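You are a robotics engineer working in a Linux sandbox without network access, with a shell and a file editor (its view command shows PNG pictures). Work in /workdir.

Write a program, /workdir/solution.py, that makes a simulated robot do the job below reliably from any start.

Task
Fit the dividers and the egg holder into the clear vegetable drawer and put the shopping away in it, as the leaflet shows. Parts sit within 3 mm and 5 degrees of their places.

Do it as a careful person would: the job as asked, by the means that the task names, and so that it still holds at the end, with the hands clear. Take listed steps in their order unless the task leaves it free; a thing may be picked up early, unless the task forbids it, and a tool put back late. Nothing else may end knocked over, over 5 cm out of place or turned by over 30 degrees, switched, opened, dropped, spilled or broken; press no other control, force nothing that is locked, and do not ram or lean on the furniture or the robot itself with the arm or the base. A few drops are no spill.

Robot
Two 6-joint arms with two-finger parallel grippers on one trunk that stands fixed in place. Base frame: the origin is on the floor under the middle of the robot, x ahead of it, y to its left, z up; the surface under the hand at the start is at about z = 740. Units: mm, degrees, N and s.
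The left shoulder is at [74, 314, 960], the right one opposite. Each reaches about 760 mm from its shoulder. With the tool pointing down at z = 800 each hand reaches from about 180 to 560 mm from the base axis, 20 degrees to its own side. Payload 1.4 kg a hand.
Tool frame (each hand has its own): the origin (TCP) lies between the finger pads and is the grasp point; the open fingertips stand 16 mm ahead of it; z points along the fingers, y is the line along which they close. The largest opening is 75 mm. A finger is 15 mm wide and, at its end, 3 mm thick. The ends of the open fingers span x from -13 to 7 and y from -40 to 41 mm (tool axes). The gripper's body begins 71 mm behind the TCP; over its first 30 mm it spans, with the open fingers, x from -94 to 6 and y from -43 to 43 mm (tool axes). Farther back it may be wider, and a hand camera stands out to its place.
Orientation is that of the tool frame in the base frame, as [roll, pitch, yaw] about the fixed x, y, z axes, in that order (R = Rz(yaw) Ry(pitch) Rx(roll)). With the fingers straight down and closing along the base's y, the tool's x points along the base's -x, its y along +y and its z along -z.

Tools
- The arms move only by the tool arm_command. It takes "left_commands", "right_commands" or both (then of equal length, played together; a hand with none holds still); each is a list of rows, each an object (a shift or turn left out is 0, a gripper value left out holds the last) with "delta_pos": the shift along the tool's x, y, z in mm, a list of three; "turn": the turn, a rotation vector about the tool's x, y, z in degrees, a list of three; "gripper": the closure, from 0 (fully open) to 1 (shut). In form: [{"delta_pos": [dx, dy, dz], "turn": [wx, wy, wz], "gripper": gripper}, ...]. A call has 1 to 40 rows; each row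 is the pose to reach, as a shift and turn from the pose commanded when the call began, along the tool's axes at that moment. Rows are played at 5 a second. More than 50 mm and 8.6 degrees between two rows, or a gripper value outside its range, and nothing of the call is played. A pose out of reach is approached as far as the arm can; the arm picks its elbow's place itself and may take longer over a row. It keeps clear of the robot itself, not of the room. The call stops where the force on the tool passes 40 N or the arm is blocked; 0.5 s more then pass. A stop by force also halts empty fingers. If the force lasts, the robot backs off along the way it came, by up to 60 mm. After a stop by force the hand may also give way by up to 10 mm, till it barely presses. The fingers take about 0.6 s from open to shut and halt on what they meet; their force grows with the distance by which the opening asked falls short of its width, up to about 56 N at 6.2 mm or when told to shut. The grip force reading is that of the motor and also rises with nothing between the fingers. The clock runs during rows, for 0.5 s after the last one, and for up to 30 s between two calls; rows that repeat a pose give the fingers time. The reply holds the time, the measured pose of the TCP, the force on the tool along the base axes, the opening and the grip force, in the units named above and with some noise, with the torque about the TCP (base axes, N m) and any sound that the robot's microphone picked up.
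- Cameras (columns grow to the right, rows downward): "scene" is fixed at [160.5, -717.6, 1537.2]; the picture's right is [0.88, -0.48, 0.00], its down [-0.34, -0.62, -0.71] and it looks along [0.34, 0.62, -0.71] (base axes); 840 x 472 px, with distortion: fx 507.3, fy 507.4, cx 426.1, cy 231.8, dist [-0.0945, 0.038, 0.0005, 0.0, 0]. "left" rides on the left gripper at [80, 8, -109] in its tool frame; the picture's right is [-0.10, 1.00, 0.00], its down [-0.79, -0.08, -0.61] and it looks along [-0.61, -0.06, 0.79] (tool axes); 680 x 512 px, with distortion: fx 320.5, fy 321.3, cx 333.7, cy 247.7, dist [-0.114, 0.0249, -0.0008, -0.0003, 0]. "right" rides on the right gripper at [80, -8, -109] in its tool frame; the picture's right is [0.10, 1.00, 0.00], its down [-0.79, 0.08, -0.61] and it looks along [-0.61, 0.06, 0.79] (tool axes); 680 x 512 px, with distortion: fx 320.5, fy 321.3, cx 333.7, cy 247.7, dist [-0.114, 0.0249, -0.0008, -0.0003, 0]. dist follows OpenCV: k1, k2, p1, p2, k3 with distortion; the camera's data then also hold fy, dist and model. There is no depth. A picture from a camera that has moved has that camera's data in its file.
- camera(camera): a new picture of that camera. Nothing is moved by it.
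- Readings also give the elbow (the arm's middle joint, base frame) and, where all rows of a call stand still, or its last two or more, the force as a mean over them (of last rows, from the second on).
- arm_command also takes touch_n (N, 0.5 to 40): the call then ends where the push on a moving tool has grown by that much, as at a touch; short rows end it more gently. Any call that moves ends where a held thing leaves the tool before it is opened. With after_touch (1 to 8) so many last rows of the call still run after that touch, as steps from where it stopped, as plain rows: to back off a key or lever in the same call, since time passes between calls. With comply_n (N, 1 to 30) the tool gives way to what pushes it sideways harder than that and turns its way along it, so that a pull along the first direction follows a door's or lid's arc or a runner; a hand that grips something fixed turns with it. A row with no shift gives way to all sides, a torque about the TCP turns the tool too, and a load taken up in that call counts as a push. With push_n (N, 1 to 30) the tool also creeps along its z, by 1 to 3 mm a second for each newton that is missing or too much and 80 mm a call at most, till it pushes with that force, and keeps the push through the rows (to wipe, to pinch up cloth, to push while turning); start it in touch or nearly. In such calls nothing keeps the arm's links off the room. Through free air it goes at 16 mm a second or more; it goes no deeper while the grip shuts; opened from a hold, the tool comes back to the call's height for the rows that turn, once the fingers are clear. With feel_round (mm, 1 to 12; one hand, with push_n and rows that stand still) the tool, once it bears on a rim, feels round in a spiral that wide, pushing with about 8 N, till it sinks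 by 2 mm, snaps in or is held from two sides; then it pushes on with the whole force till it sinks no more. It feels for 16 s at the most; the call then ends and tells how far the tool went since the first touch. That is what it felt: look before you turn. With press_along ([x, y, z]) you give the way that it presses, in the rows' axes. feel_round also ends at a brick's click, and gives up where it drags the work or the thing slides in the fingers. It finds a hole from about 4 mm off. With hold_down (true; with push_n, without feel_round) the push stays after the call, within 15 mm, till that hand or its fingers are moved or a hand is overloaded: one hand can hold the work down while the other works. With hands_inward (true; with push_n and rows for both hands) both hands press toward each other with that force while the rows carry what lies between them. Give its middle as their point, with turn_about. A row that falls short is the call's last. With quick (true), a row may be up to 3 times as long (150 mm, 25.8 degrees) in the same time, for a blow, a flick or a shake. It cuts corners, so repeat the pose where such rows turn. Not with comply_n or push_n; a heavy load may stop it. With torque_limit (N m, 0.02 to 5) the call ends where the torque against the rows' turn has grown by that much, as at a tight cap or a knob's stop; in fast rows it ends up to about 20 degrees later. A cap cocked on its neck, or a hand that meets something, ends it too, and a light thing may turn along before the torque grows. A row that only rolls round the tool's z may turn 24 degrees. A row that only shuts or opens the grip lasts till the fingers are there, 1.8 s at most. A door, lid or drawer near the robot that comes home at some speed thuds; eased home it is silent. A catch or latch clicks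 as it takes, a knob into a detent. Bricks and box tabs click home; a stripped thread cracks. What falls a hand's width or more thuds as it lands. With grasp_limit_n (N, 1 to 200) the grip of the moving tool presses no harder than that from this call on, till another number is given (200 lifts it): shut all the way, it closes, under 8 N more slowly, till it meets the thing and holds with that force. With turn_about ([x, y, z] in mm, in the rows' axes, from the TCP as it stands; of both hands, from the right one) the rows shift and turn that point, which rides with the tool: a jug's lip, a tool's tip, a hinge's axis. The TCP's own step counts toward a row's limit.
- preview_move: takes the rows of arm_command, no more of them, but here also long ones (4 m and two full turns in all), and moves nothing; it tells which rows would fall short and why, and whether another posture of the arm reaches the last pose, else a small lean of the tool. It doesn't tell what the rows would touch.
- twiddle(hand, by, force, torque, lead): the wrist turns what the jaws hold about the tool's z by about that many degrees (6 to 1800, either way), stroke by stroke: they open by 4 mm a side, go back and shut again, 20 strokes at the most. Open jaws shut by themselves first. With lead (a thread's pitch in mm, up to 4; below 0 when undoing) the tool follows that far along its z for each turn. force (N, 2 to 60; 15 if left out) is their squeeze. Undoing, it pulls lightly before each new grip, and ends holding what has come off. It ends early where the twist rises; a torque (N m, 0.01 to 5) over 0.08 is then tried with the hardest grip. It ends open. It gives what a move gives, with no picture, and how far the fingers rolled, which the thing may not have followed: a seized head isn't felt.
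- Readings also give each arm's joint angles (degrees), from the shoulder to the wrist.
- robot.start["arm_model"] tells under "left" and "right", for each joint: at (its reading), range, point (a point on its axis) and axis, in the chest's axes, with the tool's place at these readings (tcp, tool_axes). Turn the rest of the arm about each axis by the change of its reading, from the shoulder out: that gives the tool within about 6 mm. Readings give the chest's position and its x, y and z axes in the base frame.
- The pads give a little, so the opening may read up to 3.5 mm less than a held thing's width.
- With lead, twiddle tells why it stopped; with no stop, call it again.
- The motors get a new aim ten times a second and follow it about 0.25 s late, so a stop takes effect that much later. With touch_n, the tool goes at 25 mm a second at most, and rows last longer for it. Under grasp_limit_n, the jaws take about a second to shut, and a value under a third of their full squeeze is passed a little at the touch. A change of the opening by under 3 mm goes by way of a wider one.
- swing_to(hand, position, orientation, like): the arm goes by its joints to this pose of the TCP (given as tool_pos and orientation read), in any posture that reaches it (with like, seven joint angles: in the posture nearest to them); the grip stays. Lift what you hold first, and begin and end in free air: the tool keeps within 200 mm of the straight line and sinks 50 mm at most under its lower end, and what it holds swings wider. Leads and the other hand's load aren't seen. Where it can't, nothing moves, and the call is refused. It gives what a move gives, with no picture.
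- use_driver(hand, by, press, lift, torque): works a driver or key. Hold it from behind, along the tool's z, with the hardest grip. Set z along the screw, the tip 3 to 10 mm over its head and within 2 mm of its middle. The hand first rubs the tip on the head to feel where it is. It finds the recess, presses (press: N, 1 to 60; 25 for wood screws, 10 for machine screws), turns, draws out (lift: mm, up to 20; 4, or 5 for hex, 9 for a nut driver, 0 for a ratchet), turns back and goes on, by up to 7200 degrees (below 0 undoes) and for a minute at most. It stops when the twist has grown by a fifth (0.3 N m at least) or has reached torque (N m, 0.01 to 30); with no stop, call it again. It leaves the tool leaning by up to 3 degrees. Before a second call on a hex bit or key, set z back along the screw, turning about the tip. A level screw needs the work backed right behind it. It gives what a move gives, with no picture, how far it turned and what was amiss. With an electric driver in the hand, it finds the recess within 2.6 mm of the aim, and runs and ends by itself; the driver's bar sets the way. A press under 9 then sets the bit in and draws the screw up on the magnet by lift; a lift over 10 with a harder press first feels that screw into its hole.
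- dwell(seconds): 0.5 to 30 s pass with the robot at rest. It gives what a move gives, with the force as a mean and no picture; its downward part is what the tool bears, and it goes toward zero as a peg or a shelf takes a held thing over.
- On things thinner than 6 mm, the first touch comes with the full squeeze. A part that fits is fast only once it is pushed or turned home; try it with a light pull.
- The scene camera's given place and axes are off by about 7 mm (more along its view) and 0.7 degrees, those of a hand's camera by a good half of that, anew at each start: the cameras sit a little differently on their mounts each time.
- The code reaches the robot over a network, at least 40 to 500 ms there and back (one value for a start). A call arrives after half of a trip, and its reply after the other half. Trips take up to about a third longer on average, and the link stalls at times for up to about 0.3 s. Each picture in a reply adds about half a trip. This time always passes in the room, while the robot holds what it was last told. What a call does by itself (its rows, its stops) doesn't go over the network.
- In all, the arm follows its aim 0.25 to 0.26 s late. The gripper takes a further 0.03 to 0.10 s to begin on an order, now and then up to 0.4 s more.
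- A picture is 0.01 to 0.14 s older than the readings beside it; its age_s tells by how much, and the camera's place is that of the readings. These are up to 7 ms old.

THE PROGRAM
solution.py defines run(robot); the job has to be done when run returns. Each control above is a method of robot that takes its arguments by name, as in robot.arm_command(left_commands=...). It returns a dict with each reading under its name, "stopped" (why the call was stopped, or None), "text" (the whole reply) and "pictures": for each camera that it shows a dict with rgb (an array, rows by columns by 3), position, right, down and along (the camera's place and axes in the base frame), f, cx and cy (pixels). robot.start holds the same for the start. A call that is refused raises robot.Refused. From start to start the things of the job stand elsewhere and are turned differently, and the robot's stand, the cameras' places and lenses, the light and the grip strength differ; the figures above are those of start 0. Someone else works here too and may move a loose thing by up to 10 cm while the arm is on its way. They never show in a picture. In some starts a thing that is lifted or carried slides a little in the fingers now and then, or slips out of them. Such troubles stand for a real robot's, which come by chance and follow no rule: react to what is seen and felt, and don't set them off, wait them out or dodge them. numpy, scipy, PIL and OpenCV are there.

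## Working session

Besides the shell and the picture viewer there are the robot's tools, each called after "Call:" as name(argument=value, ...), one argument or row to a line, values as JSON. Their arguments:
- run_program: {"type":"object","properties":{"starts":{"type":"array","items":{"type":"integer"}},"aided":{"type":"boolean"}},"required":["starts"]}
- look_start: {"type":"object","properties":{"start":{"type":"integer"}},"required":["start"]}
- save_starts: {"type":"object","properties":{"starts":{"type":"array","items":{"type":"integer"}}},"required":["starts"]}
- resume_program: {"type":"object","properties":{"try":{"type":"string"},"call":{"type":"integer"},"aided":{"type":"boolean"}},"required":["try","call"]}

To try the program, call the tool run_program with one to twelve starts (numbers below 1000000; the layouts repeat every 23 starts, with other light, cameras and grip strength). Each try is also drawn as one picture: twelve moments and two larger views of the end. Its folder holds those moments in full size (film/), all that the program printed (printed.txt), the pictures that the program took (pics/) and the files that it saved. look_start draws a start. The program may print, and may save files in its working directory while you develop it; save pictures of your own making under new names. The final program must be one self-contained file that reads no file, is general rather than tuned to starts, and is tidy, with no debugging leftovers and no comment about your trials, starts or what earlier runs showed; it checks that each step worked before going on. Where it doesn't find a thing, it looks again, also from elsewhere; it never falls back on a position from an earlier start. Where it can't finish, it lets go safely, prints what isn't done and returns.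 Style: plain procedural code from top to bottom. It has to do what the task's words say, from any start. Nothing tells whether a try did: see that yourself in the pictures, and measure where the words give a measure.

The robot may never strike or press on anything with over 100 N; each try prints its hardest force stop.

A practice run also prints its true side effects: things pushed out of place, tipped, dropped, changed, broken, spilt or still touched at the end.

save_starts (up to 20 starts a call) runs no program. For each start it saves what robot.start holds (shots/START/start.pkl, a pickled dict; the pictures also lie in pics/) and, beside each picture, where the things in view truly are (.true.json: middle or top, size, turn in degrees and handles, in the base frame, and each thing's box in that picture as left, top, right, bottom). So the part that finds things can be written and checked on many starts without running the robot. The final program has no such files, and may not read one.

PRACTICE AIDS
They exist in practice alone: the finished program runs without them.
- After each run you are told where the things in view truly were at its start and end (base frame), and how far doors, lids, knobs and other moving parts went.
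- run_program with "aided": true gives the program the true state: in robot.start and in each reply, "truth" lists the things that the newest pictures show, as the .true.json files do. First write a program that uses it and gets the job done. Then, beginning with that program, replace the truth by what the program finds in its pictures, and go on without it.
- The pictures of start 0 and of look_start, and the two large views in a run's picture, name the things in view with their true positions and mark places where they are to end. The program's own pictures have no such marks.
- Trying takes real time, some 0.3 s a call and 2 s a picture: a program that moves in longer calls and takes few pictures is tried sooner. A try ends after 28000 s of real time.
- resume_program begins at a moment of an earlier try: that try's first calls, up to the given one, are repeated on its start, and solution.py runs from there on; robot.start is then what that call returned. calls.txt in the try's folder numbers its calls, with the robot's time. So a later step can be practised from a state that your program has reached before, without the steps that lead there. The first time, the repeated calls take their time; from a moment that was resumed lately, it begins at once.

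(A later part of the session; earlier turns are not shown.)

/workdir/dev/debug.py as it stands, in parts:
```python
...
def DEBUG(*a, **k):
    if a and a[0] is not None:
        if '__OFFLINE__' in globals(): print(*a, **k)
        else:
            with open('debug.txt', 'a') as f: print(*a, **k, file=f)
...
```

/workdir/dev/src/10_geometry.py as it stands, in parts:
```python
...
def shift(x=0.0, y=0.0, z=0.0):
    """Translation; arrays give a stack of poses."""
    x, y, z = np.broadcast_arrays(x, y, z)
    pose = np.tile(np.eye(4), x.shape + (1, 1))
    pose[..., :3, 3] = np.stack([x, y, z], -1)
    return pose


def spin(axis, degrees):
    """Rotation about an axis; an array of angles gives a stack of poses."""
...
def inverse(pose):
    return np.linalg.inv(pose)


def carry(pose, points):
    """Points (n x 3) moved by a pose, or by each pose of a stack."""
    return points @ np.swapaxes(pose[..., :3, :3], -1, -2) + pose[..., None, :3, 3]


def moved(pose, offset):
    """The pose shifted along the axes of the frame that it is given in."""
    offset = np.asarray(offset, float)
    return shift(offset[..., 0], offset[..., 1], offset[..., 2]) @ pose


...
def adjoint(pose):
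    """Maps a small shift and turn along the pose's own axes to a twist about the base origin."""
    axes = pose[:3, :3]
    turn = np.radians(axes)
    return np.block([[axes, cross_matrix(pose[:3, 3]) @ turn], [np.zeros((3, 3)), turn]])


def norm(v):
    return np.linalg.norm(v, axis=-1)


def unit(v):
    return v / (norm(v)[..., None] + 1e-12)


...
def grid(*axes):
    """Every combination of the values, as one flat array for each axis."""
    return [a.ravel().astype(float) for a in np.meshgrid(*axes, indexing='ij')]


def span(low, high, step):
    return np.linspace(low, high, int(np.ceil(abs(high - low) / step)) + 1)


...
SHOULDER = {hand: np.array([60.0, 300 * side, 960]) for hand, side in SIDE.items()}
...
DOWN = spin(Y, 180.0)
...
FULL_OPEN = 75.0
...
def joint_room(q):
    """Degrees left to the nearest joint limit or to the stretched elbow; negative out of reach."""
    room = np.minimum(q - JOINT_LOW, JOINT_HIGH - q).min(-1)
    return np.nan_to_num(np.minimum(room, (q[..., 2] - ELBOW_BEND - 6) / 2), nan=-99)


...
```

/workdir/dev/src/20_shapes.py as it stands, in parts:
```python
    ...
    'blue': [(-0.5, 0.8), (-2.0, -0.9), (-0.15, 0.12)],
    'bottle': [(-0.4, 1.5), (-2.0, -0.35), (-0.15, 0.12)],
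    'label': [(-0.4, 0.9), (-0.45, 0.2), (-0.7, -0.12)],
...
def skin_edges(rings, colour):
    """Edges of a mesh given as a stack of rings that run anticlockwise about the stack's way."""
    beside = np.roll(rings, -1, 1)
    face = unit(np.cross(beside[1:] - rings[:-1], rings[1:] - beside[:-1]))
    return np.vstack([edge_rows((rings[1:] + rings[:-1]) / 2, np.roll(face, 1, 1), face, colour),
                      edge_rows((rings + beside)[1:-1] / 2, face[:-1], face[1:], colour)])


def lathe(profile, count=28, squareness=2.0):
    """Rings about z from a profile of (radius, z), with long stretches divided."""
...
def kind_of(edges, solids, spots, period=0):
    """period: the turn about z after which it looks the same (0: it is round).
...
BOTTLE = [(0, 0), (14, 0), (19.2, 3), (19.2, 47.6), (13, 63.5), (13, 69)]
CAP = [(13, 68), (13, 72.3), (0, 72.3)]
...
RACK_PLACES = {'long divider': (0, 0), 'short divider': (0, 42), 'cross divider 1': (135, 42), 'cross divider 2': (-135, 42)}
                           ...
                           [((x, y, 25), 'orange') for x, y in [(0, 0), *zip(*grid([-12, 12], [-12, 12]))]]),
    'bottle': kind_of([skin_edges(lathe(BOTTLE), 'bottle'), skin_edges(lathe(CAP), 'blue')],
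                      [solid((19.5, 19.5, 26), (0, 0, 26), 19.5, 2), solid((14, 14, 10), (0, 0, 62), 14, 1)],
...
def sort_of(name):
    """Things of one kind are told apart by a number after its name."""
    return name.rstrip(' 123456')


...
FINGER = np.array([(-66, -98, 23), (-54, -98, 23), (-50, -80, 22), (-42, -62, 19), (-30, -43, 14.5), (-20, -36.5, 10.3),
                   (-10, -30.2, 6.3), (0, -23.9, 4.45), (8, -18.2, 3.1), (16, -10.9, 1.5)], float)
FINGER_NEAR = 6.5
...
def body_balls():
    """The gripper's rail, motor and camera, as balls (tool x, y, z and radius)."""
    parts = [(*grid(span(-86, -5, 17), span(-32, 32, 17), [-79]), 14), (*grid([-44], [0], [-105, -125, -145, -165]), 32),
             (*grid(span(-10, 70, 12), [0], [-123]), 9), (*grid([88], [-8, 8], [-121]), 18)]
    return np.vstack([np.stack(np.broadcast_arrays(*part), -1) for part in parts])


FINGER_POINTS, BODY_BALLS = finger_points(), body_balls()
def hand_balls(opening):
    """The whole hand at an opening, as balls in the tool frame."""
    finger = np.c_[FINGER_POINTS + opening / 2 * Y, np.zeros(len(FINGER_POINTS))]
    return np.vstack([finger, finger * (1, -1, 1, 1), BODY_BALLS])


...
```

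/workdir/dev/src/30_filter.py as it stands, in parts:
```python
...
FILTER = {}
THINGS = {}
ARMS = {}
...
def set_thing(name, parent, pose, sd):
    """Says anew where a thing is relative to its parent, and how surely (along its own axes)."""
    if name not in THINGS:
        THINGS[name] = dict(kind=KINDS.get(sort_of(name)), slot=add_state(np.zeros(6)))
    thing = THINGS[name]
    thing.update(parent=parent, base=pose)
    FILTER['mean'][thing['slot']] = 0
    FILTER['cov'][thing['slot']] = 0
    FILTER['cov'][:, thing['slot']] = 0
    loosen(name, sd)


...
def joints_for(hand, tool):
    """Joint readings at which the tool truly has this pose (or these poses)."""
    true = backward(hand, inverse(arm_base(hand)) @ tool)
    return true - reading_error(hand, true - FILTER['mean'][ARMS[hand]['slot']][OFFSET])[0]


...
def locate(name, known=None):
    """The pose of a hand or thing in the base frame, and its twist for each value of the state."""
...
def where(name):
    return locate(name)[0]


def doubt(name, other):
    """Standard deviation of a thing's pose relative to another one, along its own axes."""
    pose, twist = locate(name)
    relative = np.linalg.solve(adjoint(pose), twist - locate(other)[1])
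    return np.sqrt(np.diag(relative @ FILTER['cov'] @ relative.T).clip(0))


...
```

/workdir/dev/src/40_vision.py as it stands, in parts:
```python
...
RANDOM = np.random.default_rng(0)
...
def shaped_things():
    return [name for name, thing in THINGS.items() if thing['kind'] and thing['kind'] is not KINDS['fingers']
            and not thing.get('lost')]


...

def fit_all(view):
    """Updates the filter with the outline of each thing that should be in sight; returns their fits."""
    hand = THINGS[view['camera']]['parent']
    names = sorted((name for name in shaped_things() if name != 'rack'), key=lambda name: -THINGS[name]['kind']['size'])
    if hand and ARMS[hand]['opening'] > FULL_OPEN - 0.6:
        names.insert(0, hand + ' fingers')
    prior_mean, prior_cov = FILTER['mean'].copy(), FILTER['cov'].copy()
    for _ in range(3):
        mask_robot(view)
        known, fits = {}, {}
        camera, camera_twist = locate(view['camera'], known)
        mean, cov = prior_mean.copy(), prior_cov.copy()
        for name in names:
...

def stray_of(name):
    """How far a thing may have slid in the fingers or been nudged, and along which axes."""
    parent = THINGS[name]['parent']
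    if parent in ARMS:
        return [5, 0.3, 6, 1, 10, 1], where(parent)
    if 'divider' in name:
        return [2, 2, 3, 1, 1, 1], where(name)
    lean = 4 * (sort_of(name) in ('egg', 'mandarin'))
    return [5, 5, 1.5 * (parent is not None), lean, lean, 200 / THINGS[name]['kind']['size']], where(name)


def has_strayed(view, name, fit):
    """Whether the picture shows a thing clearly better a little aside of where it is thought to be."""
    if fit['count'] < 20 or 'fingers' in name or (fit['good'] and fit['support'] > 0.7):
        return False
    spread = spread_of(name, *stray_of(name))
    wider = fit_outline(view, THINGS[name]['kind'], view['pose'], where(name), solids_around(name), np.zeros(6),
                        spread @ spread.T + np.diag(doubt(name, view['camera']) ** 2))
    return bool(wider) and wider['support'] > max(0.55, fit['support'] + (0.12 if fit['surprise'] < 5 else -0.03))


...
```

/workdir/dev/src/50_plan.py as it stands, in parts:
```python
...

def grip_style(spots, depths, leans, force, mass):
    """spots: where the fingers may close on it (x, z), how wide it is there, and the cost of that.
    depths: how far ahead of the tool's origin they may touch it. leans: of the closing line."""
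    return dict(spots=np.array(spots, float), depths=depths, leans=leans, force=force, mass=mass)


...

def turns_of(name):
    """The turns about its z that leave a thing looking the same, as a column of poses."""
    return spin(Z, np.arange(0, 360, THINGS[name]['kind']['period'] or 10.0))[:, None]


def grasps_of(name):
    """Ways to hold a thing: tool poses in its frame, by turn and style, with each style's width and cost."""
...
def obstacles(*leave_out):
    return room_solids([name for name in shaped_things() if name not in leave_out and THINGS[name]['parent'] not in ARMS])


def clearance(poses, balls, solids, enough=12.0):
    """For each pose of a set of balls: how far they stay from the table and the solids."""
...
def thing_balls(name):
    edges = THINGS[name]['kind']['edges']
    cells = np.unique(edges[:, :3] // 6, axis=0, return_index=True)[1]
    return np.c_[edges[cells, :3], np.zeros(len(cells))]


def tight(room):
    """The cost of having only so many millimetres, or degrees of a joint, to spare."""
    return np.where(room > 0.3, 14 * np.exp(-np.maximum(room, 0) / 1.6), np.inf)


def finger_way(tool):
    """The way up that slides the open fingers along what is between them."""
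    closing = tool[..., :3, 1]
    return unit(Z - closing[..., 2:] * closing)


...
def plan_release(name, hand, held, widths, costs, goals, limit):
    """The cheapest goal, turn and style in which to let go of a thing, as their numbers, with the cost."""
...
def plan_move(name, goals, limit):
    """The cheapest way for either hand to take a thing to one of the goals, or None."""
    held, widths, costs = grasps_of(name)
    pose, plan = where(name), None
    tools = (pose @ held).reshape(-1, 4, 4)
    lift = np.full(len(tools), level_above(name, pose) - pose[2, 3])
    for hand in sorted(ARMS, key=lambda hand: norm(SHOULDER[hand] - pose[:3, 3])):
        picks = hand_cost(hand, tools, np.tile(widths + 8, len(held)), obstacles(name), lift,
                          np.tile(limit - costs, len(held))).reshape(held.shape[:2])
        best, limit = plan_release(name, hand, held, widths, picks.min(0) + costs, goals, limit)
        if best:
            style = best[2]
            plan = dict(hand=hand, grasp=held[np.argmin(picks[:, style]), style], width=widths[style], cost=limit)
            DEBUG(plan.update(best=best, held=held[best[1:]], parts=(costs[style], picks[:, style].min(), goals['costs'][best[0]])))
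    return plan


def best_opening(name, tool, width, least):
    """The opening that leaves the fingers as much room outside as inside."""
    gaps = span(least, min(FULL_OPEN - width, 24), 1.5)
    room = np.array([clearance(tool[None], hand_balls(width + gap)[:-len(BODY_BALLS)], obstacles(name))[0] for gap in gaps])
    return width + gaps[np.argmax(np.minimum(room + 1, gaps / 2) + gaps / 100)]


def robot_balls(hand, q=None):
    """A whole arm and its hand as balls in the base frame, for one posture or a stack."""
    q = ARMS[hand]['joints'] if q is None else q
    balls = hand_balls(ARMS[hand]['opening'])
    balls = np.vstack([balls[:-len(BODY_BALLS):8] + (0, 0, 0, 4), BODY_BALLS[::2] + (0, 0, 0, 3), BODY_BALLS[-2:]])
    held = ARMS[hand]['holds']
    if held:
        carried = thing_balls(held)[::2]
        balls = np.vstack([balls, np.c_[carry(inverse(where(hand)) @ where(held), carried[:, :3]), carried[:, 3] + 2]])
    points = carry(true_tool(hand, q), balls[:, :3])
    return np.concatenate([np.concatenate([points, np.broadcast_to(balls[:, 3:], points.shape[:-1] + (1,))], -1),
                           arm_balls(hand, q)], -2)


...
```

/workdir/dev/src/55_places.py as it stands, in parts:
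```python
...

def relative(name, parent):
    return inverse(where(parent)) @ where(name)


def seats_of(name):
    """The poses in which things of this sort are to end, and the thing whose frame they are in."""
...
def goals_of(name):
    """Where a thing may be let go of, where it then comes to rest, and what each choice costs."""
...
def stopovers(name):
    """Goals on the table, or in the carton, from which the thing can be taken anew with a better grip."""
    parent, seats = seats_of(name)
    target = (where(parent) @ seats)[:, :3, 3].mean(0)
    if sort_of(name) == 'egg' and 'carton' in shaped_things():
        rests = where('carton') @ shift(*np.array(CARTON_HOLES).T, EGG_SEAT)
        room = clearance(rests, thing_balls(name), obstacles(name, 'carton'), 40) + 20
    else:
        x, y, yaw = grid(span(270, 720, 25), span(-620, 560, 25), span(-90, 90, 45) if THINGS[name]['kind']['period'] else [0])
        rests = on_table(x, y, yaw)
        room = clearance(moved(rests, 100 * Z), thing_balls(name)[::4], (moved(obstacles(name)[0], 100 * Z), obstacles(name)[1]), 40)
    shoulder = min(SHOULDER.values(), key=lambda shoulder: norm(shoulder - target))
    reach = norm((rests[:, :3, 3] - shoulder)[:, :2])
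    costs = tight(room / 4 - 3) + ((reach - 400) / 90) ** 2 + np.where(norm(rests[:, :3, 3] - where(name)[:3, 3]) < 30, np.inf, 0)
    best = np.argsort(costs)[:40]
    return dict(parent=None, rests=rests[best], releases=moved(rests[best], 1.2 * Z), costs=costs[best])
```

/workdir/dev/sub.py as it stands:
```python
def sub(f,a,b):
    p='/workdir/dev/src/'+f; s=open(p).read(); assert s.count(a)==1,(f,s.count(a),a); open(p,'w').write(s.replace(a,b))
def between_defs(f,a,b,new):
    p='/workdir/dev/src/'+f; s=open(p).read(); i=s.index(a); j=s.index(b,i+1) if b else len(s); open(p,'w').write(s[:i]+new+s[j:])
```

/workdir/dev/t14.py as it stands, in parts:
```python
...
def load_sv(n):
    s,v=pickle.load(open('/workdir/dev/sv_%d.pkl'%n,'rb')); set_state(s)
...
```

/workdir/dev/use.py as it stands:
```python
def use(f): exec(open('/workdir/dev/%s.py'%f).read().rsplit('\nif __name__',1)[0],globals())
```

View /workdir/view/a.png

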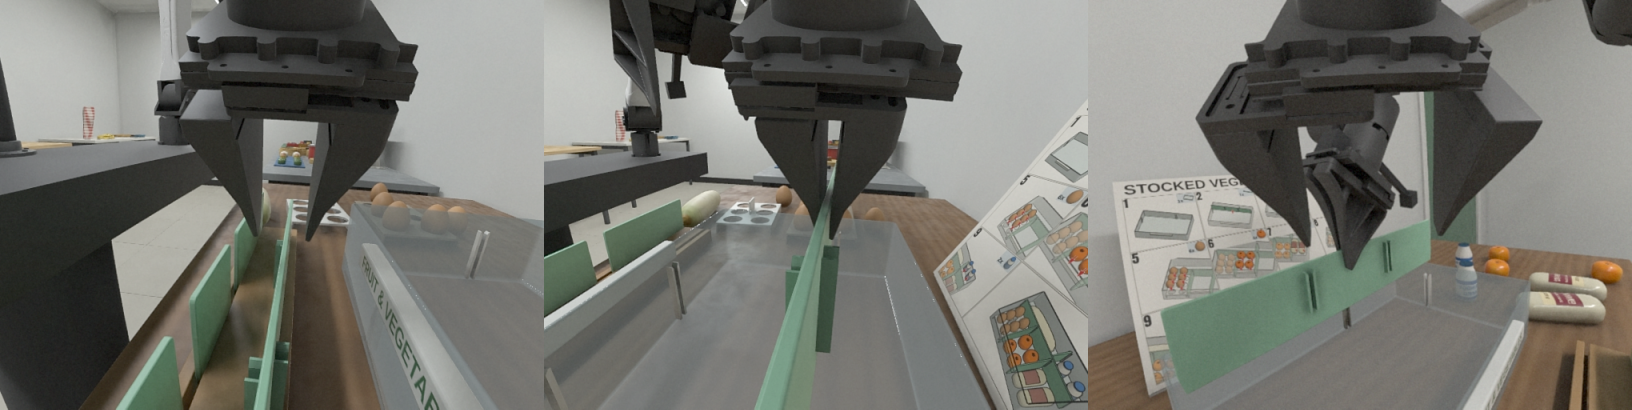

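```bash
cd /workdir; cat > /tmp/e.py <<'E'
exec(open('/workdir/dev/sub.py').read())
# shapes
sub('20_shapes.py',"'bottle': [(-0.4, 1.5), (-2.0, -0.35), (-0.15, 0.12)]","'bottle': [(-0.5, 1.5), (-2.0, -0.3), (-0.15, 0.12)]")
sub('20_shapes.py',"kind_of([skin_edges(lathe(BOTTLE), 'bottle'), skin_edges(lathe(CAP), 'blue')],","kind_of([skin_edges(lathe(BOTTLE), 'bottle'), skin_edges(lathe(CAP), 'bottle')],")
sub('20_shapes.py','''    parts = [(*grid(span(-86, -5, 17), span(-32, 32, 17), [-79]), 14), (*grid([-44], [0], [-105, -125, -145, -165]), 32),
             (*grid(span(-10, 70, 12), [0], [-123]), 9), (*grid([88], [-8, 8], [-121]), 18)]
''','''    camera = carry(shift(88.5, 0, -120) @ spin(Y, -37.7), np.stack(grid([-7, 7], [-14, 0, 14], [-7, 7]), -1))
    parts = [(*grid(span(-86, -5, 17), span(-32, 32, 17), [-79]), 14), (*grid([-44], [0], [-105, -125, -145, -165]), 32),
             (*grid(span(-10, 74, 12), [0], [-123]), 9), (*camera.T, 7)]
''')
sub('50_plan.py',"BODY_BALLS[::2] + (0, 0, 0, 3), BODY_BALLS[-2:]])","BODY_BALLS[:-12:2] + (0, 0, 0, 3), BODY_BALLS[-12:]])")
# vision
sub('40_vision.py','''    names = sorted((name for name in shaped_things() if name != 'rack'), key=lambda name: -THINGS[name]['kind']['size'])
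''','''    edge_on = [name for name in RACK_PLACES if hand and ARMS[hand]['holds'] == name]
    names = sorted((name for name in shaped_things() if name not in edge_on + ['rack']),
                   key=lambda name: -THINGS[name]['kind']['size'])
''')
sub('40_vision.py',"return [5, 0.3, 6, 1, 10, 1], where(parent)","return [5, 0.1, 6, 0.2, 10, 0.2], where(parent)")
sub('40_vision.py',"if fit['count'] < 20 or 'fingers' in name","if fit['count'] < (30 if THINGS[name]['parent'] in ARMS else 20) or 'fingers' in name")
# plan
between_defs('50_plan.py','def grip_style(','def turns_of(','''def grip_style(spots, depths, leans, force, mass, zone=None):
    """spots: where the fingers may close on it (x, z), how wide it is there, and the cost of that.
    depths: how far ahead of the tool's origin they may touch it. leans: of the closing line.
    zone: how far from its middle, and between which heights, it may be pinched if it is hard to reach."""
    return dict(spots=np.array(spots, float), depths=depths, leans=leans, force=force, mass=mass, zone=zone)


GRIPS = {
    'long divider': grip_style([(x, 60, 4, (x / 40) ** 2) for x in span(-120, 120, 10)], [0, 4], [0], 200, 0.1),
    'short divider': grip_style([(x, 59, 4, (x / 12) ** 2) for x in span(-24, 24, 8)], [0, 5, 10], [0], 200, 0.02),
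    'cross divider': grip_style([(x, 58, 4, (x / 20) ** 2) for x in span(-45, 45, 15)], [0, 5], [0], 200, 0.04),
    'egg holder': grip_style([(x, 42, 3.4, (x / 8) ** 2) for x in (0, -7, 7)], [0, 4, 8], [0], 200, 0.03, (14, 38, 46)),
    'egg': grip_style([(0, 25, 43, 0), (-3, 30, 43, 4), (-7, 35, 43, 14)], [2, 6, 9], span(-18, 18, 6), 10, 0.06, (0, 22, 31)),
    'mandarin': grip_style([(0, 21, 52, 0), (0, 26, 52, 0.5), (0, 29, 52, 3)], [2, 8], span(-14, 14, 7), 6, 0.08, (0, 17, 27)),
    'rice cake': grip_style([(x, 21, 50, (x / 12) ** 2) for x in (0, -12, 12)], [2, 6, 10], [0], 6, 0.22, (48, 15, 24)),
    'radish': grip_style([(x, 25, 52, ((x - 3) / 12) ** 2) for x in (3, -9, 15)], [2, 6, 10], [0, -12, 12], 20, 0.3, (60, 22, 28)),
    'bottle': grip_style([(0, 42, 38.4, 0), (0, 47, 38.4, 1)], [2, 6, 10], [0], 15, 0.08, (0, 25, 47)),
}


''')
sub('50_plan.py','''def finger_way(tool):''','''def cramped(room):
    """The same, but it keeps on growing where there is no room."""
    return 14 * np.exp(-np.maximum(room, 0) / 1.6) - 9 * np.minimum(room, 0)


def finger_way(tool):''')
sub('50_plan.py','''def best_opening(''','''def least_cost(name, goals):
    """What putting a thing at one of the goals would cost if it could be taken in any way."""
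    limit, grasps = 40, grasps_of(name)
    for hand in ARMS:
        limit = plan_release(name, hand, *grasps, goals, limit)[1]
    return limit


def plan_pinch(name, hand, leave_out=()):
    """Searches, by ever finer random tries, for a way to pinch a thing that is hard to reach."""
    grip, pose, solids = GRIPS[sort_of(name)], where(name), obstacles(*leave_out)
    (aside, lowest, highest), width, leans = grip['zone'], grip['spots'][0, 2], 1.6 * max(grip['leans'])
    lengthy = bool(THINGS[name]['kind']['period'])
    opening = min(width + 10 + 15 * lengthy, FULL_OPEN)
    low, high = np.array([[-180, -leans, -10, -aside, lowest, -8, 0], [180, leans, 70, aside, highest, 9, 24]])
    tries = RANDOM.uniform(low, high, (6000, 7))
    for scatter in 0.07 * 0.7 ** np.arange(10):
        turn, lean, tilt, x, z, near, depth = tries.T
        grasps = shift(x, 0, z) @ spin(Z, turn) @ spin(X, lean) @ spin(-Y, tilt) @ DOWN @ shift(-near, 0, -depth)
        beyond = np.array([near - FINGER_NEAR, depth - FINGER[-1, 0]])
        off_pad = norm(np.maximum(beyond, 0).T) + np.minimum(beyond.max(0), 0)
        askew = lengthy * abs((turn + 90) % 180 - 90)
        unsafe = 4 * np.exp(off_pad / 3.5) + (askew / 15) ** 2 + (x / 22) ** 2
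        cost = unsafe + (lean / 16) ** 2 + cramped(joint_room(joints_for(hand, pose @ grasps)) / 1.2)
        some = np.argsort(cost)[:500]
        tools = pose @ grasps[some]
        cost = cost[some] + cramped(np.min([clearance(moved(tools, up * finger_way(tools)), hand_balls(opening), solids)
                                            for up in (0, 30)], 0))
        best = some[np.argsort(cost)[:30]]
        plan = dict(hand=hand, grasp=grasps[best[0]], width=width, opening=opening, cost=cost.min(), unsafe=unsafe[best[0]])
        DEBUG(plan.update(values=tries[best[0]], off_pad=off_pad[best[0]], parts=[0]))
        drawn = tries[RANDOM.choice(best, 700)] + RANDOM.normal(size=(700, 7)) * (high - low) * scatter * (0.4, 1, 1, 1, 2, 2, 2)
        tries = np.vstack([tries[best], np.c_[drawn[:, 0], drawn.clip(low, high)[:, 1:]]])
    return plan


def plan_slide(name, hand):
    """Where the hand should slide the thing that it pinches, to have it nearer and turned lengthwise."""
    tool, held, period = where(hand), relative(name, hand), THINGS[name]['kind']['period']
    inward = np.degrees(np.arctan2(*(SHOULDER[hand] - tool[:3, 3])[1::-1]))
    aside, length, turn = grid(span(-75, 75, 15), span(20, 160, 20), span(-45, 45, 15) if period else [0])
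    offsets, cost = length[:, None] * spin(Z, inward + aside)[:, :3, 0], abs(turn) / 30
    for share in span(0.125, 1, 0.125):
        tools = moved(spin(Z, share * turn) @ moved(tool, -tool[:3, 3]), tool[:3, 3] + share * offsets + 4 * Z)
        room = np.minimum(clearance(tools, hand_balls(ARMS[hand]['opening'] + 8), obstacles(name)),
                          clearance(moved(tools @ held, 6 * Z), thing_balls(name), obstacles(name)))
        cost = cost + cramped(room - 2) + cramped(joint_room(joints_for(hand, tools)) + 4)
    ends = tools @ held
    radial = (ends[:, :3, 3] - SHOULDER[hand]) * (1, 1, 0)
    crosswise = bool(period) * abs((unit(radial) * ends[:, :3, 1]).sum(1))
    return tools[np.argmin(cost + norm(radial) / 10 + 8 * crosswise)]


def raised(hand, tool, offset):
    """The tool's pose shifted; where the arm is too short for that, it is also tipped a little outward."""
    outward = unit((tool[:3, 3] - SHOULDER[hand]) * (1, 1, 0))
    tools = moved(spin(np.cross(outward, Z), span(0, 16, 1)) @ moved(tool, -tool[:3, 3]), tool[:3, 3] + offset)
    return tools[np.argmax(joint_room(joints_for(hand, tools)) > 0.8)]


def best_opening(''')
sub('50_plan.py',"style], width=widths[style], cost=limit)","style], width=widths[style], cost=limit)")
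# places
sub('55_places.py','''def relative(name, parent):
    return inverse(where(parent)) @ where(name)


''','')
sub('30_filter.py','''def doubt(name, other):''','''def relative(name, parent):
    return inverse(where(parent)) @ where(name)


def doubt(name, other):''')
sub('30_filter.py','''    relative = np.linalg.solve(adjoint(pose), twist - locate(other)[1])
    return np.sqrt(np.diag(relative @ FILTER['cov'] @ relative.T).clip(0))''','''    change = np.linalg.solve(adjoint(pose), twist - locate(other)[1])
    return np.sqrt(np.diag(change @ FILTER['cov'] @ change.T).clip(0))''')
s=open('/workdir/dev/src/40_vision.py').read()
a=s.index('def fit_all('); b=s.index('def stray_of(')
s=s[:a]+s[a:b].replace('relative','change')+s[b:]
open('/workdir/dev/src/40_vision.py','w').write(s)
between_defs('55_places.py','    shoulder = min(SHOULDER.values()',None,'''    costs = tight(room / 4 - 3) + np.where(norm(rests[:, :3, 3] - where(name)[:3, 3]) < 30, np.inf, 0)
    costs = np.array([costs + ((norm((rests[:, :3, 3] - shoulder)[:, :2]) - 400) / 90) ** 2
                      + (max(norm((target - shoulder)[:2]) - 480, 0) / 60) ** 2 for shoulder in SHOULDER.values()])
    best = np.unique(np.argsort(costs)[:, :25])
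    return dict(parent=None, rests=rests[best], releases=moved(rests[best], 1.2 * Z), costs=costs[:, best].min(0) - costs.min())
''')
E
python3 /tmp/e.py; cat > /tmp/a.py <<'E'
exec(open('/workdir/dev/use.py').read()); use('t15')
def show(n,name,gone,div=False):
    load_sv(n)
    for m in THINGS:
        if m!=name and sort_of(m) in gone: THINGS[m]['lost']=True
    if div:
        for m in RACK_PLACES: g=goals_of(m); set_thing(m,'drawer',g['rests'][0],[0]*6)
    for h in ARMS:
        if norm(where(name)[:2,3]-SHOULDER[h][:2])>770: continue
        t=time.time(); p=plan_pinch(name,h); T=where(name)@p['grasp']
        print(n,name,'div' if div else '',h,'cost %.1f unsafe %.1f offpad %.1f'%(p['cost'],p['unsafe'],p['off_pad']),p['values'],'room %.1f joint %.1f %.1fs'%(clearance(T[None],hand_balls(p['opening']),obstacles())[0],joint_room(joints_for(h,T)),time.time()-t))
for d in (0,1):
    show(24,'egg 2',['egg'],d); show(2,'egg 2',['egg'],d)
show(5,'rice cake 2',['mandarin','rice cake'],1)
for n,m in ((6,3),(36,2),(43,3),(45,3),(31,3)): show(n,'mandarin %d'%m,['mandarin'],1)
show(6,'mandarin 3',['mandarin','bottle'],1); show(43,'mandarin 3',['mandarin','bottle'],1)
E
python3 /tmp/a.py
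```

```text
24 egg 2  left cost 20.5 unsafe 0.4 offpad -8.2 [-0.01 -0.55 57.63  0.   29.74 -1.69  5.95] room -0.7 joint 13.9 0.7s
24 egg 2  right cost 9.1 unsafe 1.2 offpad -4.1 [ 1.86  6.69 38.86  0.   30.87  2.37  9.48] room 1.0 joint 8.0 0.7s
2 egg 2  left cost 4.2 unsafe 1.5 offpad -3.4 [ 20.84 -17.1   39.82   0.    30.6    3.05  12.64] room 3.9 joint 7.9 0.7s
2 egg 2  right cost 41.1 unsafe 13.7 offpad 4.3 [ 9.04 25.54 62.86  0.   30.99  7.64 20.14] room -1.0 joint 4.0 0.8s
24 egg 2 div left cost 21.4 unsafe 1.3 offpad -4.0 [-11.44  -0.23  52.98   0.    31.     0.28  11.96] room -0.7 joint 15.4 0.7s
24 egg 2 div right cost 21.1 unsafe 0.6 offpad -6.8 [-6.84  2.17 48.56  0.   30.93 -0.32  9.15] room -0.7 joint 15.9 0.7s
2 egg 2 div left cost 4.2 unsafe 1.4 offpad -3.7 [ 19.6  -17.47  38.86   0.    30.2    2.71  12.26] room 3.9 joint 6.9 0.7s
2 egg 2 div right cost 58.6 unsafe 20.6 offpad 5.7 [ 8.79 28.64 60.98  0.   29.07  0.02 21.74] room -2.2 joint 5.7 0.8s
5 rice cake 2 div right cost 7.3 unsafe 6.1 offpad -5.2 [-150.5     0.     57.35   25.48   23.98   -0.51   10.82] room 4.9 joint 6.1 0.7s
6 mandarin 3 div right cost 8.0 unsafe 3.4 offpad -0.6 [  1.1  -21.17  60.17   0.    27.     5.86  15.4 ] room 3.5 joint 4.6 0.7s
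36 mandarin 2 div right cost 7.0 unsafe 3.0 offpad -1.0 [-36.44  19.41  60.07   0.    26.96   5.53  15.04] room 3.7 joint 4.9 0.6s
43 mandarin 3 div right cost 9.2 unsafe 4.7 offpad 0.6 [-31.01  22.07  60.36   0.    26.77   6.77  16.5 ] room 3.8 joint 4.6 0.7s
45 mandarin 3 div right cost 5.5 unsafe 2.7 offpad -1.4 [-11.46  13.62  59.81   0.    26.99   4.9   14.63] room 4.5 joint 4.7 0.8s
31 mandarin 3 div right cost 0.5 unsafe 0.2 offpad -11.3 [-2.04 -0.07 54.4   0.   26.16 -7.58  4.75] room 6.4 joint 9.7 0.8s
6 mandarin 3 div right cost 8.0 unsafe 3.8 offpad -0.2 [-38.9   20.91  60.25   0.    27.     6.3   15.8 ] room 3.8 joint 4.8 0.7s
43 mandarin 3 div right cost 8.9 unsafe 3.7 offpad -0.3 [  8.51 -22.4   60.26   0.    27.     6.24  15.72] room 3.4 joint 4.2 0.7s
```

```bash
cd /workdir; wc -l dev/src/*.py; nproc
```

```text
  170 dev/src/10_geometry.py
  287 dev/src/20_shapes.py
  186 dev/src/30_filter.py
  399 dev/src/40_vision.py
  301 dev/src/50_plan.py
  108 dev/src/55_places.py
  134 dev/src/60_motion.py
  120 dev/src/70_survey.py
  267 dev/src/80_job.py
 1972 total
2
```

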